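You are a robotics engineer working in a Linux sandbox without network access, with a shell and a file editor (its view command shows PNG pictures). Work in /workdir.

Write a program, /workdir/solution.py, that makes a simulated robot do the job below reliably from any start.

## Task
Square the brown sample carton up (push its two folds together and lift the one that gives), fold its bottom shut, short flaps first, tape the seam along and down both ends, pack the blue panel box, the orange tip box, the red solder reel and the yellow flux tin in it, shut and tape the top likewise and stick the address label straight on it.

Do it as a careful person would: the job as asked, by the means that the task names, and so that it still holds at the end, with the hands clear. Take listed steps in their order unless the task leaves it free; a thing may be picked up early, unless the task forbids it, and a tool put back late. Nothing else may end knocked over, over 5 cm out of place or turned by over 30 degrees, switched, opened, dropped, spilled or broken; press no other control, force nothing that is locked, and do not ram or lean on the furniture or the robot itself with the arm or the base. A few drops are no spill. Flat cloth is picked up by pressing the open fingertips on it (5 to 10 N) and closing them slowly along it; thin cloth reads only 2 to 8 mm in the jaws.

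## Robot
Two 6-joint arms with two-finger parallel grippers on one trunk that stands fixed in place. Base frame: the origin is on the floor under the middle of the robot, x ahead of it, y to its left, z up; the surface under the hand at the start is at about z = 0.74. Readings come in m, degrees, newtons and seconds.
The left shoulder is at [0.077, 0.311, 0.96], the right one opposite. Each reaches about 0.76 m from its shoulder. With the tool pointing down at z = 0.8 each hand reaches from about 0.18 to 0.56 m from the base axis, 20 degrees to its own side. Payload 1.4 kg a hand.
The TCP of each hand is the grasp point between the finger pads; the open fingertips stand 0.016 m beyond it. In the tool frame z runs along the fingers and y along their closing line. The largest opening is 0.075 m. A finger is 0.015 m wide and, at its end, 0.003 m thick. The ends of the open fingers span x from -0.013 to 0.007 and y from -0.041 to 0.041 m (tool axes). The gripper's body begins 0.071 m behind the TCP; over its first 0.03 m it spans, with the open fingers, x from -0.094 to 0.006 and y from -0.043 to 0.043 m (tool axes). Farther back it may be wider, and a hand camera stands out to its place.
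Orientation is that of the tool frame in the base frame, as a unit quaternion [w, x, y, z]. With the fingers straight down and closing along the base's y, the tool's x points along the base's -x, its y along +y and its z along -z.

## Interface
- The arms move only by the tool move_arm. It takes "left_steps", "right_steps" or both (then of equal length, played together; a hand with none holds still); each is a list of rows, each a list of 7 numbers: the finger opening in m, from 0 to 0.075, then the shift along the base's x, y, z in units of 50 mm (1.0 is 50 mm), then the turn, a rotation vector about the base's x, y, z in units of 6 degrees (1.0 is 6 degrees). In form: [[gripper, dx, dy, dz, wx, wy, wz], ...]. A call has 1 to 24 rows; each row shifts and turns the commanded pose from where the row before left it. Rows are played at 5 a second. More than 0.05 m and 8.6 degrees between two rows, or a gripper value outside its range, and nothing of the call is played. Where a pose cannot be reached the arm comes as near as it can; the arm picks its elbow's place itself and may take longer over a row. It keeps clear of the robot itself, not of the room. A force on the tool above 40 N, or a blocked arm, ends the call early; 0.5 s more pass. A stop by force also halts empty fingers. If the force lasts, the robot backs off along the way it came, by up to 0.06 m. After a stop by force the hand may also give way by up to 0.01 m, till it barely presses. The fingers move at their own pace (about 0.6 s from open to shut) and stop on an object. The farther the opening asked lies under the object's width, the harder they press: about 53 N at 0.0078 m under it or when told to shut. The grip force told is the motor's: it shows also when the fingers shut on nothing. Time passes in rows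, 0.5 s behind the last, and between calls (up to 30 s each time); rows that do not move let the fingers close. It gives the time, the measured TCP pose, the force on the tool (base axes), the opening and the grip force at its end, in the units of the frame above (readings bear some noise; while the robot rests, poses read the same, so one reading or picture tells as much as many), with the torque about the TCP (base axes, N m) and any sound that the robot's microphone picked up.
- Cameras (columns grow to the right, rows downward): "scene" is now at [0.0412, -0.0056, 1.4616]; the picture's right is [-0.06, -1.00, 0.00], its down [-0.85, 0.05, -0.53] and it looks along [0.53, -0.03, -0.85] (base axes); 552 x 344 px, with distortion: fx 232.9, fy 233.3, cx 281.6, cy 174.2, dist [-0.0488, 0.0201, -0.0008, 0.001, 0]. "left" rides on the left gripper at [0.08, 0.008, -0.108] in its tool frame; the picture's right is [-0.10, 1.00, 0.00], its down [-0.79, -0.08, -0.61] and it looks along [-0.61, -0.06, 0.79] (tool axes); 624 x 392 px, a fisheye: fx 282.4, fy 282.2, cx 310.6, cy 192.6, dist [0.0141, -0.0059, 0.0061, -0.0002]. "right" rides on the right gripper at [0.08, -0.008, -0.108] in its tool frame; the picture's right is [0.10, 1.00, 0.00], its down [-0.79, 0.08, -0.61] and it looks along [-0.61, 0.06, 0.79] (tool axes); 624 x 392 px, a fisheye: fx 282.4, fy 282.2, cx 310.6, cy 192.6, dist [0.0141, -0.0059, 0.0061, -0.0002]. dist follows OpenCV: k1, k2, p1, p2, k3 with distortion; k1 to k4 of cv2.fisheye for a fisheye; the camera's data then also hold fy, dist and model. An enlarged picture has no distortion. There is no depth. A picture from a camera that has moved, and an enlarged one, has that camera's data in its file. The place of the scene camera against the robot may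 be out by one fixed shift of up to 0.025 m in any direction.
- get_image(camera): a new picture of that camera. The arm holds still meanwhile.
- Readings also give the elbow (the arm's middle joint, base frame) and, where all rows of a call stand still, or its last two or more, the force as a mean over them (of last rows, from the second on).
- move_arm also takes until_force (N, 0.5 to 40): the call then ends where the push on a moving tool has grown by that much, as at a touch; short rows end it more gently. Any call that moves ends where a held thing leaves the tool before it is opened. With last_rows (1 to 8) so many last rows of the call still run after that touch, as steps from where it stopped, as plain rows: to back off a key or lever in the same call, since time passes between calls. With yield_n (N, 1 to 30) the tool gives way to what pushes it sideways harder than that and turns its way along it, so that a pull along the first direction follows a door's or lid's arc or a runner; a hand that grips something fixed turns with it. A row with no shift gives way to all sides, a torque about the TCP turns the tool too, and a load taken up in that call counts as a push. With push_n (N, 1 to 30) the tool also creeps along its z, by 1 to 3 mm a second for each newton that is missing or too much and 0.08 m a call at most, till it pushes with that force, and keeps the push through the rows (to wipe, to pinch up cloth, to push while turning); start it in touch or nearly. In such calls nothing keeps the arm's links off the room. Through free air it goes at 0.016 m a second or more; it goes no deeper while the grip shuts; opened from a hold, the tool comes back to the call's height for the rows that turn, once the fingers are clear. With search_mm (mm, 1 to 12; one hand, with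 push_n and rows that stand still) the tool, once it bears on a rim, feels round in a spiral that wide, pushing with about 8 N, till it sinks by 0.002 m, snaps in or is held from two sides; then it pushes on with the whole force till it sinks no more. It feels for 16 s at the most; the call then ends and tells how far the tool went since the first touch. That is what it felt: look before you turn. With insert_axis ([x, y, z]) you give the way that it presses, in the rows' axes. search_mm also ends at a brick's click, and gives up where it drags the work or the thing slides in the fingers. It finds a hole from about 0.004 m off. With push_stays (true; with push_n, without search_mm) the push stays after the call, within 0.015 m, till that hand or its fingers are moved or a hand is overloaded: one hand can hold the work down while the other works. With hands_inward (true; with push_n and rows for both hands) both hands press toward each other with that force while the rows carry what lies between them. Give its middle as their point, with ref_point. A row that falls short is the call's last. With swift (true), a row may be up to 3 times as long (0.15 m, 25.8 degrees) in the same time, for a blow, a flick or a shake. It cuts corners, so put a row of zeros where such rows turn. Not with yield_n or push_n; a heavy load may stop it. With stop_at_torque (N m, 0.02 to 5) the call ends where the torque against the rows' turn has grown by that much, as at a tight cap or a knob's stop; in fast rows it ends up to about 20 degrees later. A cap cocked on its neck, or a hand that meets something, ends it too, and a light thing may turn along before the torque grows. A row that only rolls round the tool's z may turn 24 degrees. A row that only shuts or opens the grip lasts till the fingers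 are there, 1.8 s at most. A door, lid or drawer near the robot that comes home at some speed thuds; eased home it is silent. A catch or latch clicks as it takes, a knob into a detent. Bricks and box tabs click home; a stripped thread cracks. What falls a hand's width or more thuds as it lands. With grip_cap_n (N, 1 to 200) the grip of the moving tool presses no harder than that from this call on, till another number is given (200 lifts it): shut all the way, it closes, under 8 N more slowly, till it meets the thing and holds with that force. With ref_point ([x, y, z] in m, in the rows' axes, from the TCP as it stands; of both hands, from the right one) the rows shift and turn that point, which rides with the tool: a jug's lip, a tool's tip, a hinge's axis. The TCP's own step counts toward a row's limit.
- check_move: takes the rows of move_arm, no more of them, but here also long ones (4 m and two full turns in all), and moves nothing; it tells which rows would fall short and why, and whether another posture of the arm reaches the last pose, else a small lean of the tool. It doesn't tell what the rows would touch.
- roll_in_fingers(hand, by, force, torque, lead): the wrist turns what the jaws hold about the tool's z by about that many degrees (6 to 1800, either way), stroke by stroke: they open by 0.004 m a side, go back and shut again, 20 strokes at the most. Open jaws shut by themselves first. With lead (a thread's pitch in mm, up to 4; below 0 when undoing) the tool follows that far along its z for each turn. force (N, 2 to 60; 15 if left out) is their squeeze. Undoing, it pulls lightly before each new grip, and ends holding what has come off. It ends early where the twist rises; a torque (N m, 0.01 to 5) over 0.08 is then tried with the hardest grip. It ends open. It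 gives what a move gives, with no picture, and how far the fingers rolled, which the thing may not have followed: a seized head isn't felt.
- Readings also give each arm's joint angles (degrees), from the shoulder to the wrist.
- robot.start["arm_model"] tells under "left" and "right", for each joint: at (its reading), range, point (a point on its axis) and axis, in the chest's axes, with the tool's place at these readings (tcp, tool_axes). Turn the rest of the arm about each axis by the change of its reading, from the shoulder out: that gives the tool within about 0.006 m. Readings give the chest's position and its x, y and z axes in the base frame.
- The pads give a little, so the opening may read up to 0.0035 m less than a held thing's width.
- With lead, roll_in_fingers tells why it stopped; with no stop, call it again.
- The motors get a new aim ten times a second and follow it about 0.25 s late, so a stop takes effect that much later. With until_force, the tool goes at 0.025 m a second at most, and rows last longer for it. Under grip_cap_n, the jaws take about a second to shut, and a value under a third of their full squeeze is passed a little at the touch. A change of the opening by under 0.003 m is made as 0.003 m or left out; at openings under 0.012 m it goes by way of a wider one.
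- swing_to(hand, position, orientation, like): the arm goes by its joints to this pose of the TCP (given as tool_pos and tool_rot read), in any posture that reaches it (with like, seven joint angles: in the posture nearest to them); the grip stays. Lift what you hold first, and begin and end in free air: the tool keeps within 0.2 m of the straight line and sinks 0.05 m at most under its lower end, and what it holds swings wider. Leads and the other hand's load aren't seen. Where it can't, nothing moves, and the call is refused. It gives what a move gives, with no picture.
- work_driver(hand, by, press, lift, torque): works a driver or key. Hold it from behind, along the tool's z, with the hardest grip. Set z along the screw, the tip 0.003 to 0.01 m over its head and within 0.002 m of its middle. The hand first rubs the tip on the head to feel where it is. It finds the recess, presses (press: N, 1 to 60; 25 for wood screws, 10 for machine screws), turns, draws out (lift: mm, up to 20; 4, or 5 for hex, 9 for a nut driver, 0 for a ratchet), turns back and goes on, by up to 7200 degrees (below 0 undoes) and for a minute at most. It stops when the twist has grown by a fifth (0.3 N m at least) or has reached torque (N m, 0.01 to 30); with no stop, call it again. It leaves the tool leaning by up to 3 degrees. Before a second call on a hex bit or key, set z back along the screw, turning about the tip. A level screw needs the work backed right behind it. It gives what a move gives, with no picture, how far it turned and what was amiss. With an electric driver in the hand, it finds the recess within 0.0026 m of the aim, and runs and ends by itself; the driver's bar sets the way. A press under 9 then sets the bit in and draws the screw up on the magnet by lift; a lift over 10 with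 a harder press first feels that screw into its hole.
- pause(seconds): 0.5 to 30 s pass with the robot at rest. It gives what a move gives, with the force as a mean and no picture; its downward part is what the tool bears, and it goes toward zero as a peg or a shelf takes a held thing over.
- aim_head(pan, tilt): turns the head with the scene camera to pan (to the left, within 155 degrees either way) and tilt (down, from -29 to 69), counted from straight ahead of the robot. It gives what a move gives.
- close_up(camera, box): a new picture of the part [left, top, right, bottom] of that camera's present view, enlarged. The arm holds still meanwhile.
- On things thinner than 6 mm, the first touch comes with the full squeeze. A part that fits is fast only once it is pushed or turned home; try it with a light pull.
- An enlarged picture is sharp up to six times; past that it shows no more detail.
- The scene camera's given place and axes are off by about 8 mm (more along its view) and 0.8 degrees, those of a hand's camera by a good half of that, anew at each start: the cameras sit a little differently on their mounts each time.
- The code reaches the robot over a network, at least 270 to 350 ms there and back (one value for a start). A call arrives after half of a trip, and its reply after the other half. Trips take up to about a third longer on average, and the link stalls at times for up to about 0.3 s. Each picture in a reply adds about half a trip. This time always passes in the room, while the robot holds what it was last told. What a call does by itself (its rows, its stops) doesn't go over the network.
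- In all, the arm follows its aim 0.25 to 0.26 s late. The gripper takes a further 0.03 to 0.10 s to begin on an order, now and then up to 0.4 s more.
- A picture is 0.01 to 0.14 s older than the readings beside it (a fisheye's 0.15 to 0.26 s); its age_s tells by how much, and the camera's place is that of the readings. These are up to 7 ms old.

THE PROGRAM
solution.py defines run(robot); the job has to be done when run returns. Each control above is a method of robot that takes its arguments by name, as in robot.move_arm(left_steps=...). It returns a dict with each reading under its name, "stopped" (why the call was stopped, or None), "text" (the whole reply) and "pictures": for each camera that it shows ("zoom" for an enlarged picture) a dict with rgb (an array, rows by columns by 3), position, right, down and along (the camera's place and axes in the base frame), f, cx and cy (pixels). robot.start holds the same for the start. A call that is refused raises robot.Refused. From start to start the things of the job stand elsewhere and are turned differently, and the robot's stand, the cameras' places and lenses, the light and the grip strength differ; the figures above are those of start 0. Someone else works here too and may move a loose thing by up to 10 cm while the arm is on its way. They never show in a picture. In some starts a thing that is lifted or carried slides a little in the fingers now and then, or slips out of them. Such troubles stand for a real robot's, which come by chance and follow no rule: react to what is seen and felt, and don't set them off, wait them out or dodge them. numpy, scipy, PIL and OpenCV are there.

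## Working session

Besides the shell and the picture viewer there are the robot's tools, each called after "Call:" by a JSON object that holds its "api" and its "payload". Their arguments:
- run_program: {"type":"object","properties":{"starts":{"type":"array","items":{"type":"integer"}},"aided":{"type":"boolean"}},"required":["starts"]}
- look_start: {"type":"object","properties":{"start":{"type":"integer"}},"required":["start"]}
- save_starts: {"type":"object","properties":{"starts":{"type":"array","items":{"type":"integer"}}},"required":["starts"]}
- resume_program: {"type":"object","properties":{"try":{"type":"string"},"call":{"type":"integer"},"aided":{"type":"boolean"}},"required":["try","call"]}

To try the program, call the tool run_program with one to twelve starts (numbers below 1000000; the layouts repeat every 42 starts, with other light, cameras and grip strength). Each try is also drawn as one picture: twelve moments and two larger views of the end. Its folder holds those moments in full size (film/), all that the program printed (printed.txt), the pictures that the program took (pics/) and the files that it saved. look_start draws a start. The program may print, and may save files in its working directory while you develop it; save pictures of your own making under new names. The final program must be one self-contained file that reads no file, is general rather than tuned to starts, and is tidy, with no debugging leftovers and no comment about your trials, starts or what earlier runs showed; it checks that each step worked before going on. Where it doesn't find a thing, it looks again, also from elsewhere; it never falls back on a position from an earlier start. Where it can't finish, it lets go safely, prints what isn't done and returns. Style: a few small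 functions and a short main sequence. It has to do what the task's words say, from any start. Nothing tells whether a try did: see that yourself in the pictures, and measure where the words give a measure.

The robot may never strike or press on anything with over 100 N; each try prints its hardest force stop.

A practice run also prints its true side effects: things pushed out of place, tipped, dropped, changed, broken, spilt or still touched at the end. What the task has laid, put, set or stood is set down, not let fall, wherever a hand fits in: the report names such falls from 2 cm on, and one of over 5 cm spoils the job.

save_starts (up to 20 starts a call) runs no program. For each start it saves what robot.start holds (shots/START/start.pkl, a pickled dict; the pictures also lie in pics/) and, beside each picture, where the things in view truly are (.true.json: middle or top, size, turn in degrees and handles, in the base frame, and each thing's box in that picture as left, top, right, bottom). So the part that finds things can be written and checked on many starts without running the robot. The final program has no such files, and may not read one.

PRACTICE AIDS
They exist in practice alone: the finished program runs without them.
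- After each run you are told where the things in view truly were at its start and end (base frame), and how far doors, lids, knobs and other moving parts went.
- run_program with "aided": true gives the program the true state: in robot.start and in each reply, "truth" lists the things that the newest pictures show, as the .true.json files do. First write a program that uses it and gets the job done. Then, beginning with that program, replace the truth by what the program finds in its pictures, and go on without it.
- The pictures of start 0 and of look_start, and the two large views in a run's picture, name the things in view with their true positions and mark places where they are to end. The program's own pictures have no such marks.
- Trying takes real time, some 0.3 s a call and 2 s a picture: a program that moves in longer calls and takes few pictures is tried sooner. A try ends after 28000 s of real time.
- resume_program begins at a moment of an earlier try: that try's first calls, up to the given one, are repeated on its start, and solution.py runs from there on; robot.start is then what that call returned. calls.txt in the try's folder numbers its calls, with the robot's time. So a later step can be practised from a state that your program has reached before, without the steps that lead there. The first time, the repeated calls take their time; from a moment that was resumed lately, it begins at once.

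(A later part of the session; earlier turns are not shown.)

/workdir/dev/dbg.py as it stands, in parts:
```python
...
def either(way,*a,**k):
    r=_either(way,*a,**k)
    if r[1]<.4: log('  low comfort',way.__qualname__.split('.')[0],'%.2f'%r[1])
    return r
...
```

```bash
cd /workdir && sed -i "s/if r\[1\]<.4: log('  low comfort'/if r[1]<.4 and 'grasping' not in way.__qualname__: log('  low comfort'/" dev/dbg.py && cat src/f_square.py && for s in 2 8 9; do dev/lg 102_start$s aside 60 | grep -v grasping | head -24; done; dev/lg 102_start7 aside 40 | grep -v grasping | head -22
```

```text
# ---------------------------------------------------------------- squaring the carton up

SLIDE = (37, 100), (0, .1)


def flat_room(bench, spot):
    """How far the flat carton would lie from the nearest thing."""
    grid = np.array(list(product(np.linspace(-.186, .186, 13), np.linspace(-.123, .123, 9), [.01])))
    return bench.room(spot.at() + grid @ spot.axes.T, CARTON)


def at_fold(hand, spot, angle, lean, tilt):
    """The left fingertips at the foot of the opening carton, or the right ones astride its upper right edge.

    The carton slides to the right as it opens, to leave room for its walls to lean over.
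    """
    spot = spot.shifted(np.interp(angle, *SLIDE) - np.interp(spot.bend, *SLIDE))
    inward, away = SIDE[hand] * spot.axes[:, 0], spot.axes[:, 1]
    camera = unit(inward * np.sign(tilt) * np.interp(angle, (16, 50), (.14, 0)) - away)     # the lowest corner leads
    if hand == 'left':
        axes = leaning(camera, tilt, inward, np.interp(angle, (16, 50, 75, 112), (max(lean, 23), 23, 27, 52)))
        return touching(spot.at(-.111, -.01, np.interp(angle, (16, 37, 75), (0, .005, .008))), axes, -Z)
    axes = leaning(camera, tilt, inward, np.interp(angle, (9, 37), (lean, 14)))
    width = np.interp(angle, (37, 87), (.06, .028))
    return Aim(spot.at(.112 + .153 * cos(angle), -.01, .002 + .153 * sin(angle)), axes, width,
               TIP + vec(.007 * np.sign(tilt), -width / 2, 0))


def at_folds(bench, spot):
    """The easiest way for both hands to open the carton; it begins just beside the folds."""
    def way(hand, *style):
        beside = at_fold(hand, spot, spot.bend, *style).moved(-SIDE[hand] * .013 * spot.axes[:, 0])
        angles = (75, 100, 112) if hand == 'left' else (75, 110, 135)
        return [aim.moved(.004 * Z) for aim in (beside, *(at_fold(hand, spot, angle, *style) for angle in angles))]
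    return together(way, bench.obstacles(CARTON), (34, 24, 14), (12, -12, 24, 36))


def place_to_open(bench):
    """The spot near the flat carton's own that leaves most room for it and the hands."""
    spot = bench.spots[CARTON]
    spots = [Spot(x, y, yaw) for x in np.arange(max(.3, bench.near + .1), .53, .02)
             for y in np.arange(-.12, .13, .015) for yaw in range(-115, -59, 10)]

    def score(goal):
        halfway = flat_room(bench, spot.toward(goal, .5))
        on_table = min(goal.at(.2)[0], goal.at(-.2)[0]) - bench.near - .06
        return min(flat_room(bench, goal) / .02, 1) + min(halfway / .04, 0) + min(on_table / .02, 0) - (
            goal.apart(spot) + 1.5 * abs(goal.x - .41) + ((goal.yaw + 83) / 45) ** 2)

    spots = sorted([spot] * int(abs(spot.yaw + 85) < 30) + spots, key=score)[-120:]
    return max(spots, key=lambda goal: score(goal) + 2 * min(at_folds(bench, goal.shifted(-.075))[1], .6) + .1 * (goal is spot))


def drag_flat(bench, goal):
    """Two fingertips press on the flat carton and slide it toward the goal."""
    def plan(spot):
        end = spot.toward(goal, min(1, 60 / (abs(goal.yaw - spot.yaw) + 1)))
        across = heading(-90 - (end.yaw - spot.yaw) / 2 - spot.yaw)[:2] * vec(.11, .08)
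        ahead = heading(-spot.yaw)[:2] * np.clip(.36 - spot.x, 0, .09)

        def way(hand, tilt, turn):
            axes = leaning(heading(180 - SIDE[hand] * turn), tilt)
            place = np.clip(ahead - SIDE[hand] * across, (-.16, -.1), (.16, .1))
            aims = [touching(spot.toward(end, part).at(*place, .008), axes, -Z) for part in (0, .33, .67, 1)]
            pull = unit(aims[-1].point - aims[0].point + 1e-6)
            return [aims[0].moved(.05 * Z), aims[0].pressing(-5 * Z), *(aim.pressing(2 * pull - 5 * Z) for aim in aims[1:]),
                    aims[-1].moved(.05 * Z)]
        return together(way, bench.obstacles(CARTON), (10, 25), (20, 50, 80))[0]

    spot = bench.spots[CARTON]
    bench.arms.stroke(*bench.approach(CARTON, plan))
    bench.spots[CARTON] = spot.toward(goal, min(1, 60 / (abs(goal.yaw - spot.yaw) + 1)))
    bench.find(CARTON)


def lay_out(bench):
    """Brings the flat carton, its print to the right, to where it can be opened."""
    if isinstance(bench.kinds[CARTON], Tube):
        bench.kinds[CARTON], bench.spots[CARTON] = Flat(), bench.spots[CARTON].shifted(.075)._replace(bend=0)
    spot = bench.find(CARTON)
    plain = [bench.detail.share([spot.shifted(turn=turn).box((.04, .17), (-.025, .025), (.007, .008)).corners()], 'card')
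             for turn in (0, 180)]
    if plain[0] > plain[1]:
        bench.spots[CARTON] = spot._replace(yaw=wrap(spot.yaw + 270) - 90)
    for _ in range(6):
        goal = place_to_open(bench)
        if goal.apart(bench.spots[CARTON]) < .012:
            break
        drag_flat(bench, goal)
    bench.kinds[CARTON], bench.spots[CARTON] = Tube(), bench.spots[CARTON].shifted(-.075)


def feel_folds(bench, higher):
    """Puts the fingertips on the folds, and returns a function that gives their aims as the carton opens.

    A flat carton gives only if it is pushed right at its creases, so their height is taken from the table by touch.
    """
    def plan(spot):
        stages, _, chosen = at_folds(bench, spot._replace(bend=spot.bend * (spot.bend > 18)))
        styles.update(chosen)
        return [{hand: aim.moved(height * Z) for hand, aim in stages[0].items()} for height in (.06, .01, -.013)]

    def stage(angle, part=1.):
        """The right hand presses along the wall that it lifts, and the left one bears that."""
        press = part * np.interp(angle, (10, 25, 50, 75, 100), (18, 13, 9, 5.5, 4))
        lift = part * np.interp(angle, (0, 55), (0, 4.5))
        push, drag = spot.axes @ vec(cos(angle), 0, sin(angle)) * -press, spot.axes @ vec(-sin(angle), 0, cos(angle)) * lift
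        left, right = (at_fold(hand, spot, angle, *styles[hand]).moved(rises[hand] * Z) for hand in SIDE)
        return {'left': left.pressing(NONE, -push - drag),
                'right': right.pressing(push, drag)}

    arms, styles = bench.arms, {}
    near, down = bench.approach(CARTON, plan)
    arms.follow(near, within=.003)
    arms.glide(down, step=.004)
    spot = bench.spots[CARTON]
    spot = bench.spots[CARTON] = spot.shifted(-.013)._replace(bend=spot.bend if spot.bend > 18 else 2)
    along = spot.axes[:, 0]
    rises = {hand: arms.point(hand, down[hand].at)[2] - TABLE + rise for hand, rise in zip(SIDE, higher)}
    if spot.bend > 2:
        rises['right'] = -.006
    tips = stage(spot.bend, 0)
    arms.follow({'left': tips['left']}, within=.0015, tries=1 + 3 * (higher[0] > 0))
    arms.follow({'right': tips['right'].moved(.026 * along)}, within=.0015, tries=4)
    arms.glide({'right': tips['right'].moved(-.008 * along)}, step=.004)
    return stage


def open_out(bench, higher):
    """Pushes the folds together, lifts the right one, and holds it past square till the creases have set."""
    def slack(angle, part=1.):
        """Goes on to this angle, and tells how much farther apart the fingertips are than they should be."""
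        tips = stage(angle, part)
        if angle < 40:
            arms.glide(tips, step=.005)
        else:
            arms.follow(tips, within=.008, tries=2, step=.006)
        read = [arms.point(hand, aim.at) for hand, aim in tips.items()]
        return norm(read[0] - read[1]) - norm(tips['left'].point - tips['right'].point)

    def gives():
        if slack(spot.bend, .35) < -.032 or (held := slack(spot.bend, .65)) < -.04:
            return False
        return all(-.03 < slack(angle) - held < .011 + .025 * (angle > 40) for angle in
                   (5, 9, 16, 25, 37, 50, 63, 75, 87, 100, 112) if angle > spot.bend)

    arms, stage = bench.arms, feel_folds(bench, higher)
    spot = bench.spots[CARTON]
    if gives():
        spot = bench.spots[CARTON] = spot.shifted(SLIDE[1][1] - np.interp(spot.bend, *SLIDE))._replace(bend=112)
        arms.glide({'left': arms.aim['left'].pressing(NONE).moved(spot.axes @ vec(-.06, 0, .045))})
        bench.park('left')
        for angle in (120, 127, 131):
            arms.follow({'right': stage(angle)['right']}, within=.008, limit=5, tries=2, step=.008)
        arms.wait(30)
        for angle in (124, 112, 100, 90, 84):
            arms.follow({'right': stage(angle, 0)['right']}, tries=1, step=.008)
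    arms.glide({hand: arms.aim[hand].pressing(NONE) for hand in SIDE}, step=.008)
    for hand in 'right', 'left':
        arms.glide({hand: arms.aim[hand].moved(spot.axes @ vec(-SIDE[hand] * .015, 0, .05))})
    bench.find(CARTON)


def square_up(bench):
    for higher in (0, 0), (.0045, -.0015), (0, -.002), (0, .002), (.0025, 0), (.0065, -.003), (0, .003), (0, 0):
        if bench.spots[CARTON].bend < 18:
            lay_out(bench)
        open_out(bench, higher)
        if 80 < bench.spots[CARTON].bend < 105:
            return
    raise Trouble('the carton does not open')
runs/102_start2
== aside call 50 t=79
#51 t=79 find carton (0.466,-0.003,-106,0) m0.03 err 1,4,1 tilt 0
#54 t=93 find carton (0.466,-0.003,-106,0) m0.02 err 1,4,1 tilt 0 lw=2
#57 t=102 find carton (0.426,-0.039,-88,0) m0.02 err 1,2,0 tilt 0 lw=2
#60 t=112 find carton (0.423,0.032,-88,2) m0.06 err -1,-2,0 tilt 0 lw=2
#98 t=206 find carton (0.419,-0.072,-0,34) m0.02 err -9,1,89 tilt 0 lw=93
 no match carton m0.37
#103 t=216 find carton (0.452,-0.122,-47,111) m0.13 err -43,34,3 tilt 1 bbf=5 lw=135
#107 t=233 find carton (0.461,-0.167,-45,100) m0.03 err 2,1,0 tilt 0 lw=95
#110 t=237 find carton (0.462,-0.168,-46,100) m0.05 err 3,0,0 tilt 0 lw=95
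 ! 125 move_arm ["left hand out of reach: row 7 (row 7: the arm would meet the robot's body; short by 0.013 m and 2.0 degrees)"]
#142 t=316 find carton (0.465,-0.171,-46,98) m0.05 err 3,0,0 tilt 0 lw=93
== square call 143 t=316
 low comfort stand_up -0.19
#148 t=329 find carton (0.456,-0.180,-47,90) m0.06 err -1,-7,-1 tilt 5 bbf=5 fbf=5 lw=84
 low comfort stand_up -0.19
#151 t=332 find carton (0.456,-0.179,-48,89) m0.06 err -1,-6,-2 tilt 6 bbf=2 fbf=5 lw=83
#160 t=345 find carton (0.454,-0.164,-47,73) m0.05 err -4,-6,3 tilt 0 lw=61
 low comfort stand_up -0.19
#167 t=365 find carton (0.454,-0.164,-48,73) m0.05 err -4,-6,1 tilt 0 lw=61
#176 t=378 find carton (0.468,-0.164,-45,74) m0.05 err -4,-6,2 tilt 0 lw=61
 low comfort stand_up -0.19
#182 t=395 find carton (0.471,-0.162,-46,74) m0.06 err -1,-4,2 tilt 0 lw=61
runs/102_start8
== aside call 56 t=92
#57 t=92 find carton (0.286,0.072,-104,0) m0.01 err 0,0,1 tilt 0 lw=2
#60 t=105 find carton (0.286,0.072,-104,0) m0.00 err 0,0,1 tilt 0 lw=2
#63 t=115 find carton (0.408,0.081,-85,0) m0.01 err -1,0,0 tilt 0 lw=2
#66 t=126 find carton (0.401,0.155,-86,2) m0.04 err -3,-1,0 tilt 0 lw=2
#103 t=219 find carton (0.414,0.053,-83,93) m0.01 err -1,0,0 tilt 0 lw=93
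== square call 104 t=219
#109 t=233 find carton (0.415,0.053,-83,93) m0.01 err 0,0,0 tilt 0 lw=93
#119 t=258 find carton (0.374,-0.016,-84,2) m0.06 err 1,7,-1 tilt 90 lw=81
== stand call 120 t=258
#124 t=270 find carton (0.374,-0.016,-83,2) m0.07 err 1,7,0 tilt 90 lw=81
#130 t=280 find carton (0.388,-0.013,-90,2) m0.05 err 0,8,-1 tilt 90 lw=80
#133 t=291 find carton (0.388,-0.012,-89,2) m0.05 err 0,8,0 tilt 90 lw=80
 no match carton m0.27
#164 t=327 find carton (0.596,-0.032,-171,8) m0.20 err 210,15,27 tilt 90 lw=35
 low comfort pinched -1.64
#167 t=340 find carton (0.595,-0.036,-169,40) m0.15 tilt 90
 no match carton m0.34
#180 t=363 find carton (0.340,-0.075,-171,-49) m0.23 err -7,7,-10 tilt 90 lw=40
 no match carton m0.28
 no match carton m0.28
#187 t=377 find carton (0.409,-0.079,-166,-60) m0.16 err 62,3,-5 tilt 90 lw=40
#190 t=383 find carton (0.364,-0.086,-165,-60) m0.23 err 79,-9,-4 tilt 90
runs/102_start9
== aside call 75 t=123
#76 t=123 find carton (0.412,-0.025,-90,0) m0.01 err 2,0,0 tilt 0 lw=2
#79 t=137 find carton (0.412,-0.025,-90,0) m0.01 err 2,0,0 tilt 0 lw=2
#82 t=144 find carton (0.408,-0.040,-75,0) m0.01 err 1,-1,0 tilt 0 lw=2
#85 t=154 find carton (0.388,0.032,-75,2) m0.03 err 1,-1,0 tilt 0 lw=2
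#122 t=251 find carton (0.416,-0.070,-75,94) m0.00 err 1,1,0 tilt 0 lw=92
== square call 123 t=251
#128 t=264 find carton (0.416,-0.073,-75,94) m0.00 err 1,-2,0 tilt 0 lw=92
#137 t=288 find carton (0.383,-0.025,-85,1) m0.05 err 2,2,0 tilt 90 lw=88
== stand call 138 t=288
#142 t=301 find carton (0.383,-0.025,-85,1) m0.05 err 2,2,0 tilt 90 lw=88
#148 t=311 find carton (0.392,-0.014,-90,2) m0.06 err 1,6,-1 tilt 90 lw=83
#151 t=322 find carton (0.392,-0.014,-90,2) m0.06 err 1,6,0 tilt 90 lw=83
 no match carton m0.83
 no match carton m0.56
 no match carton m0.31
 no match carton m0.27
#193 t=366 find carton (0.667,-0.033,-175,95) m0.23 err 273,-5,37 tilt 90 lw=34
 no match carton m0.26
 no match carton m0.52
 no match carton m0.32
#201 t=382 find carton (0.689,-0.015,-160,16) m0.25 err 331,-47,51 tilt 90 btf=-7
 low comfort pinched -0.25
runs/102_start7
== aside call 75 t=130
#76 t=130 find carton (0.413,-0.075,-89,0) m0.02 err 3,0,0 tilt 0
#79 t=144 find carton (0.413,-0.075,-90,0) m0.02 err 3,0,0 tilt 0 lw=2
#82 t=152 find carton (0.415,-0.114,-87,0) m0.02 err 3,1,0 tilt 0 lw=2
#85 t=163 find carton (0.409,-0.042,-87,2) m0.05 err 0,-2,0 tilt 0 lw=2
#102 t=195 find carton (0.407,-0.026,-87,2) m0.05 err 0,-1,0 tilt 0 lw=2
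#103 t=195 find carton (0.412,-0.100,-87,0) m0.02 err 2,0,1 tilt 0 lw=2
#106 t=206 find carton (0.412,-0.100,-87,0) m0.02 err 2,0,1 tilt 0 lw=2
#108 t=212 find carton (0.414,-0.116,-87,0) m0.02 err 3,1,0 tilt 0 lw=2
#111 t=222 find carton (0.409,-0.045,-87,2) m0.05 err 2,-2,0 tilt 0 lw=2
#126 t=246 find carton (0.408,0.002,-88,2) m0.04 err -1,11,0 tilt 0 lw=2
#127 t=246 find carton (0.412,-0.081,-88,0) m0.02 err 2,3,1 tilt 0 lw=2
#130 t=257 find carton (0.413,-0.083,-88,0) m0.02 err 3,1,0 tilt 0 lw=2
#133 t=265 find carton (0.416,-0.119,-86,0) m0.02 err 2,1,0 tilt 0 lw=2
#136 t=274 find carton (0.409,-0.047,-86,2) m0.05 err 1,-2,0 tilt 0 lw=2
#154 t=305 find carton (0.407,-0.032,-87,2) m0.05 err 0,-1,0 tilt 0 lw=2
#155 t=305 find carton (0.412,-0.104,-86,0) m0.02 err 2,2,0 tilt 0 lw=2
#158 t=315 find carton (0.413,-0.105,-86,0) m0.02 err 2,1,0 tilt 0 lw=2
#160 t=322 find carton (0.414,-0.120,-86,0) m0.02 err 3,0,0 tilt 0 lw=2
#163 t=330 find carton (0.407,-0.047,-86,2) m0.05 err 0,-2,0 tilt 0 lw=2
#199 t=425 find carton (0.414,-0.159,-87,97) m0.01 err 0,-3,0 tilt 0 lw=93
```

```bash
cd /workdir; wc -l src/*.py; cat src/d_things.py src/e_bench.py
```

```text
  283 src/a_geom.py
  209 src/b_arms.py
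  157 src/c_see.py
  137 src/d_things.py
  184 src/e_bench.py
  173 src/f_square.py
  123 src/g_carry.py
   78 src/h_flaps.py
   82 src/i_gun.py
  119 src/j_tape.py
  160 src/k_pack.py
  126 src/l_label.py
   49 src/m_main.py
 1880 total


# ---------------------------------------------------------------- the things

LENGTH, WIDTH, HEIGHT, FLAP = .227, .157, .1, .075      # the carton's outside
CARTON, GUN, FEEDER = 'carton', 'tape gun', 'label feeder'


class Spot(NamedTuple):
    """Where a thing stands on the table, how it is turned, and how far the carton's creases are bent."""
    x: float
    y: float
    yaw: float
    bend: float = 0.

    @property
    def axes(self):
        return spin(2, self.yaw)

    def at(self, x=0., y=0., z=0.):
        return vec(self.x, self.y, TABLE) + self.axes @ vec(x, y, z)

    def shifted(self, x=0., y=0., turn=0.):
        return Spot(*self.at(x, y)[:2], self.yaw + turn, self.bend)

    def toward(self, other, part):
        return Spot(*(vec(*self) + part * (vec(*other) - self)))

    def apart(self, other):
        """How far a point a hand's width from the middle is from its place in the other spot."""
        return norm(self.at() - other.at()) + .1 * abs(np.radians(self.yaw - other.yaw))

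    def box(self, x, y, z):
        """The box over these three ranges of the thing's own axes."""
        low, high = np.transpose([x, y, z])
        return Box(self.at(*(low + high) / 2), (high - low) / 2, self.axes)

    def block(self, length, width, height):
        return self.box((-length / 2, length / 2), (-width / 2, width / 2), (0, height))

    def drum(self, radius, heights, x=0., y=0.):
        rim = spin(2, np.arange(0, 360, 20))[..., 0] * radius
        return np.vstack([self.at(x, y, z) + rim for z in heights])


class Item(NamedTuple):
    colour: str
    size: tuple
    period: int             # the turn after which it looks the same; 0 if it is round
    bends = ()              # bends to try, from the least to the most, if it has creases

    def boxes(self, spot):
        return [spot.block(*self.size)]

    def looks(self, spot):
        solid = spot.block(*self.size).corners() if self.period else spot.drum(self.size[0] / 2, (0, self.size[2]))
        return [(self.colour, [solid])]


class Gun:
    """Lies on its side; x runs from the handle to the roller."""
    colour, size, period, bends = 'red', (.3, .125, .055), 360, ()

    def boxes(self, spot):
        return [spot.box((-.154, -.02), (-.03, -.004), (0, .045)), spot.box((-.018, .092), (-.035, .05), (0, .058)),
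                spot.box((-.005, .08), (-.048, .063), (0, .058)), spot.box((.08, .154), (-.063, -.02), (0, .055))]

    def looks(self, spot):
        band = np.array([spot.at(x, y, z) for x, y in ((.13, -.0555), (.086, .032)) for z in (.005, .053)])
        return [('red', [spot.box((-.1535, -.03), (-.028, -.006), (.014, .044)).corners(),
                         spot.drum(.034, (.055,), .037, .0075)]),
                ('dark', [spot.drum(.0125, (.054,), .141, -.05)]),
                ('tape orange', [spot.drum(.055, (.005, .053), .037, .0075), spot.drum(.0125, (.005, .053), .141, -.05), band])]


class Feeder(NamedTuple):
    """The label hangs over its edge toward -y."""
    loaded: bool = True
    colour, size, period, bends = 'dark', (.12, .118, .075), 360, ()

    def boxes(self, spot):
        return [spot.block(*self.size), spot.box((-.031, .031), (-.083, 0), (.07, .076))]

    def looks(self, spot):
        return [('white', [spot.box((-.031, .031), (-.083, .017), (.074, .075)).corners()])] * self.loaded + [
            ('dark', [spot.box((-.059, .059), (-.05, .059), (0, .075)).corners()])]


class Flat:
    """The carton as it comes; the fold that gives is toward +x, and the bottom flaps are toward -y."""
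    colour, size, period, bends = 'card', (.372, .246, .008), 180, ()

    def boxes(self, spot):
        return [spot.block(*self.size)]

    def looks(self, spot):
        return [('card', [spot.block(*self.size).corners()])]


class Tube:
    """The opened carton on its side; bend is the angle of its short walls to the table."""
    colour, size, period, bends = 'card', (.33, .246, .157), 180, (2, 45, 90, 120)

    def boxes(self, spot):
        shift, height = .152 * cos(spot.bend), .152 * sin(spot.bend) + .005
        return [spot.box((part * shift - .114 + min(0, shift / 3), part * shift + .114 + max(0, shift / 3)),
                         (-.123, .123), (part * height, (part + 1 / 3) * height)) for part in (0, 1 / 3, 2 / 3)]

    def looks(self, spot):
        floor = spot.block(LENGTH, .246, .004 + .004 * cos(spot.bend)).corners()
        return [('card', [np.vstack([floor, floor + spot.axes @ vec(cos(spot.bend), 0, sin(spot.bend)) * .153])])]


class Standing(NamedTuple):
    """The squared carton, x along its seam; bend is how far the pair of flaps being worked on is folded in."""
    rim: float              # the height of the upper creases
    pair: str
    colour, size, period, bends = 'card tape', (.3, .2, .24), 180, (-60, 0, 50, 95)

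    def boxes(self, spot):
        short, long = (spot.bend, 0) if self.pair == 'short' else (90, spot.bend)
        flaps = []
        for turn, half, across, angle in ((0, .112, .072, short), (180, .112, .072, short),
                                          (90, .0765, .11, long), (270, .0765, .11, long)):
            axes = spin(2, spot.yaw + turn) @ spin(1, -angle)
            flaps.append(Box(spot.shifted(turn=turn).at(half, 0, self.rim) + axes[:, 2] * FLAP / 2,
                             vec(.002, across, FLAP / 2), axes))
        return [spot.block(LENGTH, WIDTH, self.rim), *flaps]

    def looks(self, spot):
        return [(self.colour, [box.corners() for box in self.boxes(spot)])]


ITEMS = {'blue panel box': Item('blue sheen', (.08, .046, .038), 180),
         'orange tip box': Item('orange tape', (.1, .032, .024), 180),
         'red solder reel': Item('red pink', (.052, .052, .032), 0),
         'yellow flux tin': Item('yellow', (.048, .048, .03), 0)}


PARKED = {hand: Aim(vec(.25, .4 * s, .99), leaning(heading(-160 * s))) for hand, s in SIDE.items()}


class Bench:
    """What is known of the table and the things on it."""

    def __init__(self, arms):
        self.arms = arms
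        self.fix = np.zeros(6)
        self.kinds = {GUN: Gun(), CARTON: Flat(), FEEDER: Feeder(), **ITEMS}
        self.spots = {}
        self.furniture = [Box(vec(.5, 0, .72), vec(.5, 1, .1)), Box(vec(.85, 0, .9), vec(.25, .35, .15)),
                          Box(vec(.5, .75, 1), vec(1, .2, 1))]
        self.park()
        arms.call('aim_head', pan=0, tilt=55)
        self.tables = {camera: table_colour(self.picture('get_image', camera=camera)) for camera in ('scene', *SIDE)}
        self.wide()

    def picture(self, name, **arguments):
        return next(iter(self.arms.call(name, **arguments)['pictures'].values()))

    def wide(self):
        self.whole = View(self.picture('get_image', camera='scene'), self.tables['scene'], self.fix)
        return self.whole

    def close(self, point, half):
        """An enlarged view that reaches `half` above and below the point."""
        size = self.whole.colour.shape[::-1]
        half = vec(1.4, 1) * half * self.whole.matrix[0, 0] / ((point - self.whole.origin) @ self.whole.axes[:, 2])
        middle = np.clip(self.whole.project(point), half, size - half)
        box = [int(edge) for edge in (*(middle - half), *(middle + half))]
        self.detail = View(self.picture('close_up', camera='scene', box=box), self.tables['scene'], self.fix)
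        return self.detail

    def from_hand(self, hand):
        return View(self.picture('get_image', camera=hand), self.tables[hand])

    def things(self, *but):
        return [box for name, spot in self.spots.items() if name not in but for box in self.kinds[name].boxes(spot)]

    def obstacles(self, *but):
        return self.furniture + self.things(*but)

    def go(self, stage, *but):
        """Takes the hands through free air to their aims; an idle hand that is in the way is parked first."""
        def apart(hand):
            return arms.apart(hand, joints(hand, stage[hand]), stage[hand].grip)

        arms, obstacles = self.arms, self.obstacles(*but)
        idle = set(SIDE) - set(arms.load)
        for hand in sorted(stage, key=apart, reverse=True):
            if OTHER[hand] in idle and (apart(hand) < .04 or arms.plan(hand, stage[hand], obstacles) is None):
                arms.travel(OTHER[hand], PARKED[OTHER[hand]], obstacles)
            arms.travel(hand, stage[hand], obstacles)
            idle.discard(hand)

    def park(self, *hands):
        self.go({hand: PARKED[hand] for hand in hands or set(SIDE) - set(self.arms.load)})

    def calibrate(self):
        """Corrects the scene camera's pose by where it sees the fingertips."""
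        sightings = []
        for pair in (((.28, .12, .86), (.5, -.1, .86)), ((.5, .1, .86), (.28, -.12, .86)),
                     ((.38, .05, .86), (.44, -.28, .86)), ((.38, .07, .97), (.38, -.07, .97)),
                     ((.5, .2, .89), (.38, -.03, .86))):
            self.go({hand: Aim(vec(*point), leaning(-X, 15, -SIDE[hand] * Y, 35)) for hand, point in zip(SIDE, pair)})
            view = self.close(np.mean(pair, 0), .18)
            for hand, s in SIDE.items():
                tcp, axes = self.arms.pose(hand)
                sightings.append((view, tcp + vec(.002, .007 * s, 0), axes))     # a leaning hand droops
        self.fix, agreeing = camera_fix(sightings)
        self.park()
        if agreeing < 6:
            raise Trouble('the scene camera does not see the fingertips')

    def survey(self):
        """Finds the table's edges, the board at its back, the wall beside it, and all things."""
        top = self.wide().blobs('table', TABLE)[0]
        (self.near, self.right), (far, self.left) = np.percentile(top[:, :2], (.2, 99.8), axis=0)
        self.near += .005
        self.back = far - .21
        self.furniture = [Box(vec(self.near + .35, 0, TABLE - .1), vec(.36, 1, .1)),
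                          Box(vec(far, (self.left + self.right) / 2, .9), vec(.21, .24, .16)),
                          Box(vec(.5, self.left + .22, 1), vec(1, .2, 1))]
        for name in self.kinds:
            self.find(name)

    def hiding(self, name):
        """The outlines of what else is known to stand about."""
        return [self.furniture[1].corners(), TRUNK[0].corners()] * (name != CARTON) + [
            solid for other, spot in self.spots.items() if other != name and self.kinds[other].size[2] > .01
            for _, solids in self.kinds[other].looks(spot) for solid in solids]

    def patches(self, name, view):
        """The places on the table where the view shows the thing's colour."""
        kind = self.kinds[name]
        middles = [np.median(patch, 0) for patch in view.blobs(kind.colour, TABLE + .7 * kind.size[2], self.hiding(name))]
        return [Spot(x, y, 0) for x, y, _ in middles if self.near < x < self.back + .1 and self.right < y < self.left][:4]

    def match(self, name, view, guesses):
        """The spot near one of the guesses where the view shows this thing, or None."""
        kind, hiding = self.kinds[name], [] if view.fisheye else self.hiding(name)
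        guesses = guesses + [guess._replace(bend=bend) for guess in guesses for bend in kind.bends]
        moves = [(.002, 0, 0, 0), (0, .002, 0, 0), *[(0, 0, .2 / kind.size[0], 0)] * bool(kind.period),
                 *[(0, 0, 0, 2), (*.005 * heading(guesses[0].yaw)[:2], 0, 2)] * bool(kind.bends)]

        def spot_of(values):
            return Spot(*values[:3], np.clip(values[3], min(kind.bends, default=0), max(kind.bends, default=0)))

        spot = spot_of(view.fit(lambda values: kind.looks(spot_of(values)), guesses, np.array(moves), hiding))
        shares = [[view.share(solids, colours, hiding) for colours in (own, 'table')]
                  for own, solids in kind.looks(spot) if kind.colour in own]
        self.misfit = view.misfit(kind.looks(spot), hiding + [self.furniture[1].corners()])
        return spot if all(own > .2 and own > 2 * table for own, table in shares) and self.misfit < .25 else None

    def search(self, name, view):
        """Where the thing is in this view, however it is turned, or None."""
        last = self.spots.get(name, Spot(0, 0, -90))
        guesses = [Spot(place.x, place.y, last.yaw + turn - self.kinds[name].period / 2, last.bend)
                   for place in self.patches(name, view) for turn in range(0, self.kinds[name].period + 1, 15)]
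        return self.match(name, view, guesses) if guesses else None

    def close_on(self, name, spot):
        size = self.kinds[name].size
        return self.close(spot.at(z=size[2] / 2), .06 + .45 * max(size))

    def sightings(self, name):
        """Tries where the thing was, then all over the table, then again with the arms out of the way."""
        if name in self.spots:
            yield self.match(name, self.close_on(name, self.spots[name]), [self.spots[name]])
            self.wide()
        for _ in range(2):
            for place in self.patches(name, self.whole):
                yield self.search(name, self.close_on(name, place))
            self.park()
            self.wide()

    def find(self, name):
        spot = next(filter(None, self.sightings(name)), None)
        if spot is None:
            raise Trouble('the %s is nowhere to be seen' % name)
        self.spots[name] = spot
        return spot

    def approach(self, name, plan):
        """Goes to the first stage of plan(spot), afresh if the thing has moved by then. Returns the other stages."""
        for _ in range(4):
            spot = self.spots[name]
            stages = plan(spot)
            self.go(stages[0])
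            if self.find(name).apart(spot) < .012:
                self.go({hand: aim for hand, aim in stages[0].items() if self.arms.aim[hand] is not aim})
                return stages[1:]
        raise Trouble('the %s does not stay in one place' % name)

    def holds(self, spot):
        """Whether the spot is well on the table."""
        return self.near + .06 < spot.x and self.right + .05 < spot.y < self.left - .06

    def room(self, points, *but):
        """How far the points are from the nearest thing."""
        balls = np.c_[points, np.zeros(len(points))]
        return min(box.gap(balls).min() for box in self.furniture[1:] + self.things(*but))


def drag(bench, name, top, shift, press):
    """A fingertip presses on the thing's own point `top`, and slides the thing along the table."""
    def plan(spot):
        def way(hand, lean, turn):
            out = outward(hand, spot.at())
            aim = touching(spot.at(*top), leaning(spin(2, turn) @ -out, 0, out, lean), -Z)
            return [aim.moved(.05 * Z), aim.moved(.012 * Z), aim.pressing(-press * Z),
                    aim.moved(shift).pressing(-press * Z, .6 * press * unit(shift)),
                    aim.moved(shift).pressing(-press / 3 * Z), aim.moved(shift + .05 * Z)]
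        return either(way, bench.obstacles(name), (15, 30, 42, 54, 66), (0, 45, -45))[0]

    near, *stages = bench.approach(name, plan)
    bench.arms.follow(near, within=.003)
    bench.arms.stroke(*stages)
    x, y, *rest = bench.spots[name]
    bench.spots[name] = Spot(x + shift[0], y + shift[1], *rest)
    bench.find(name)
```

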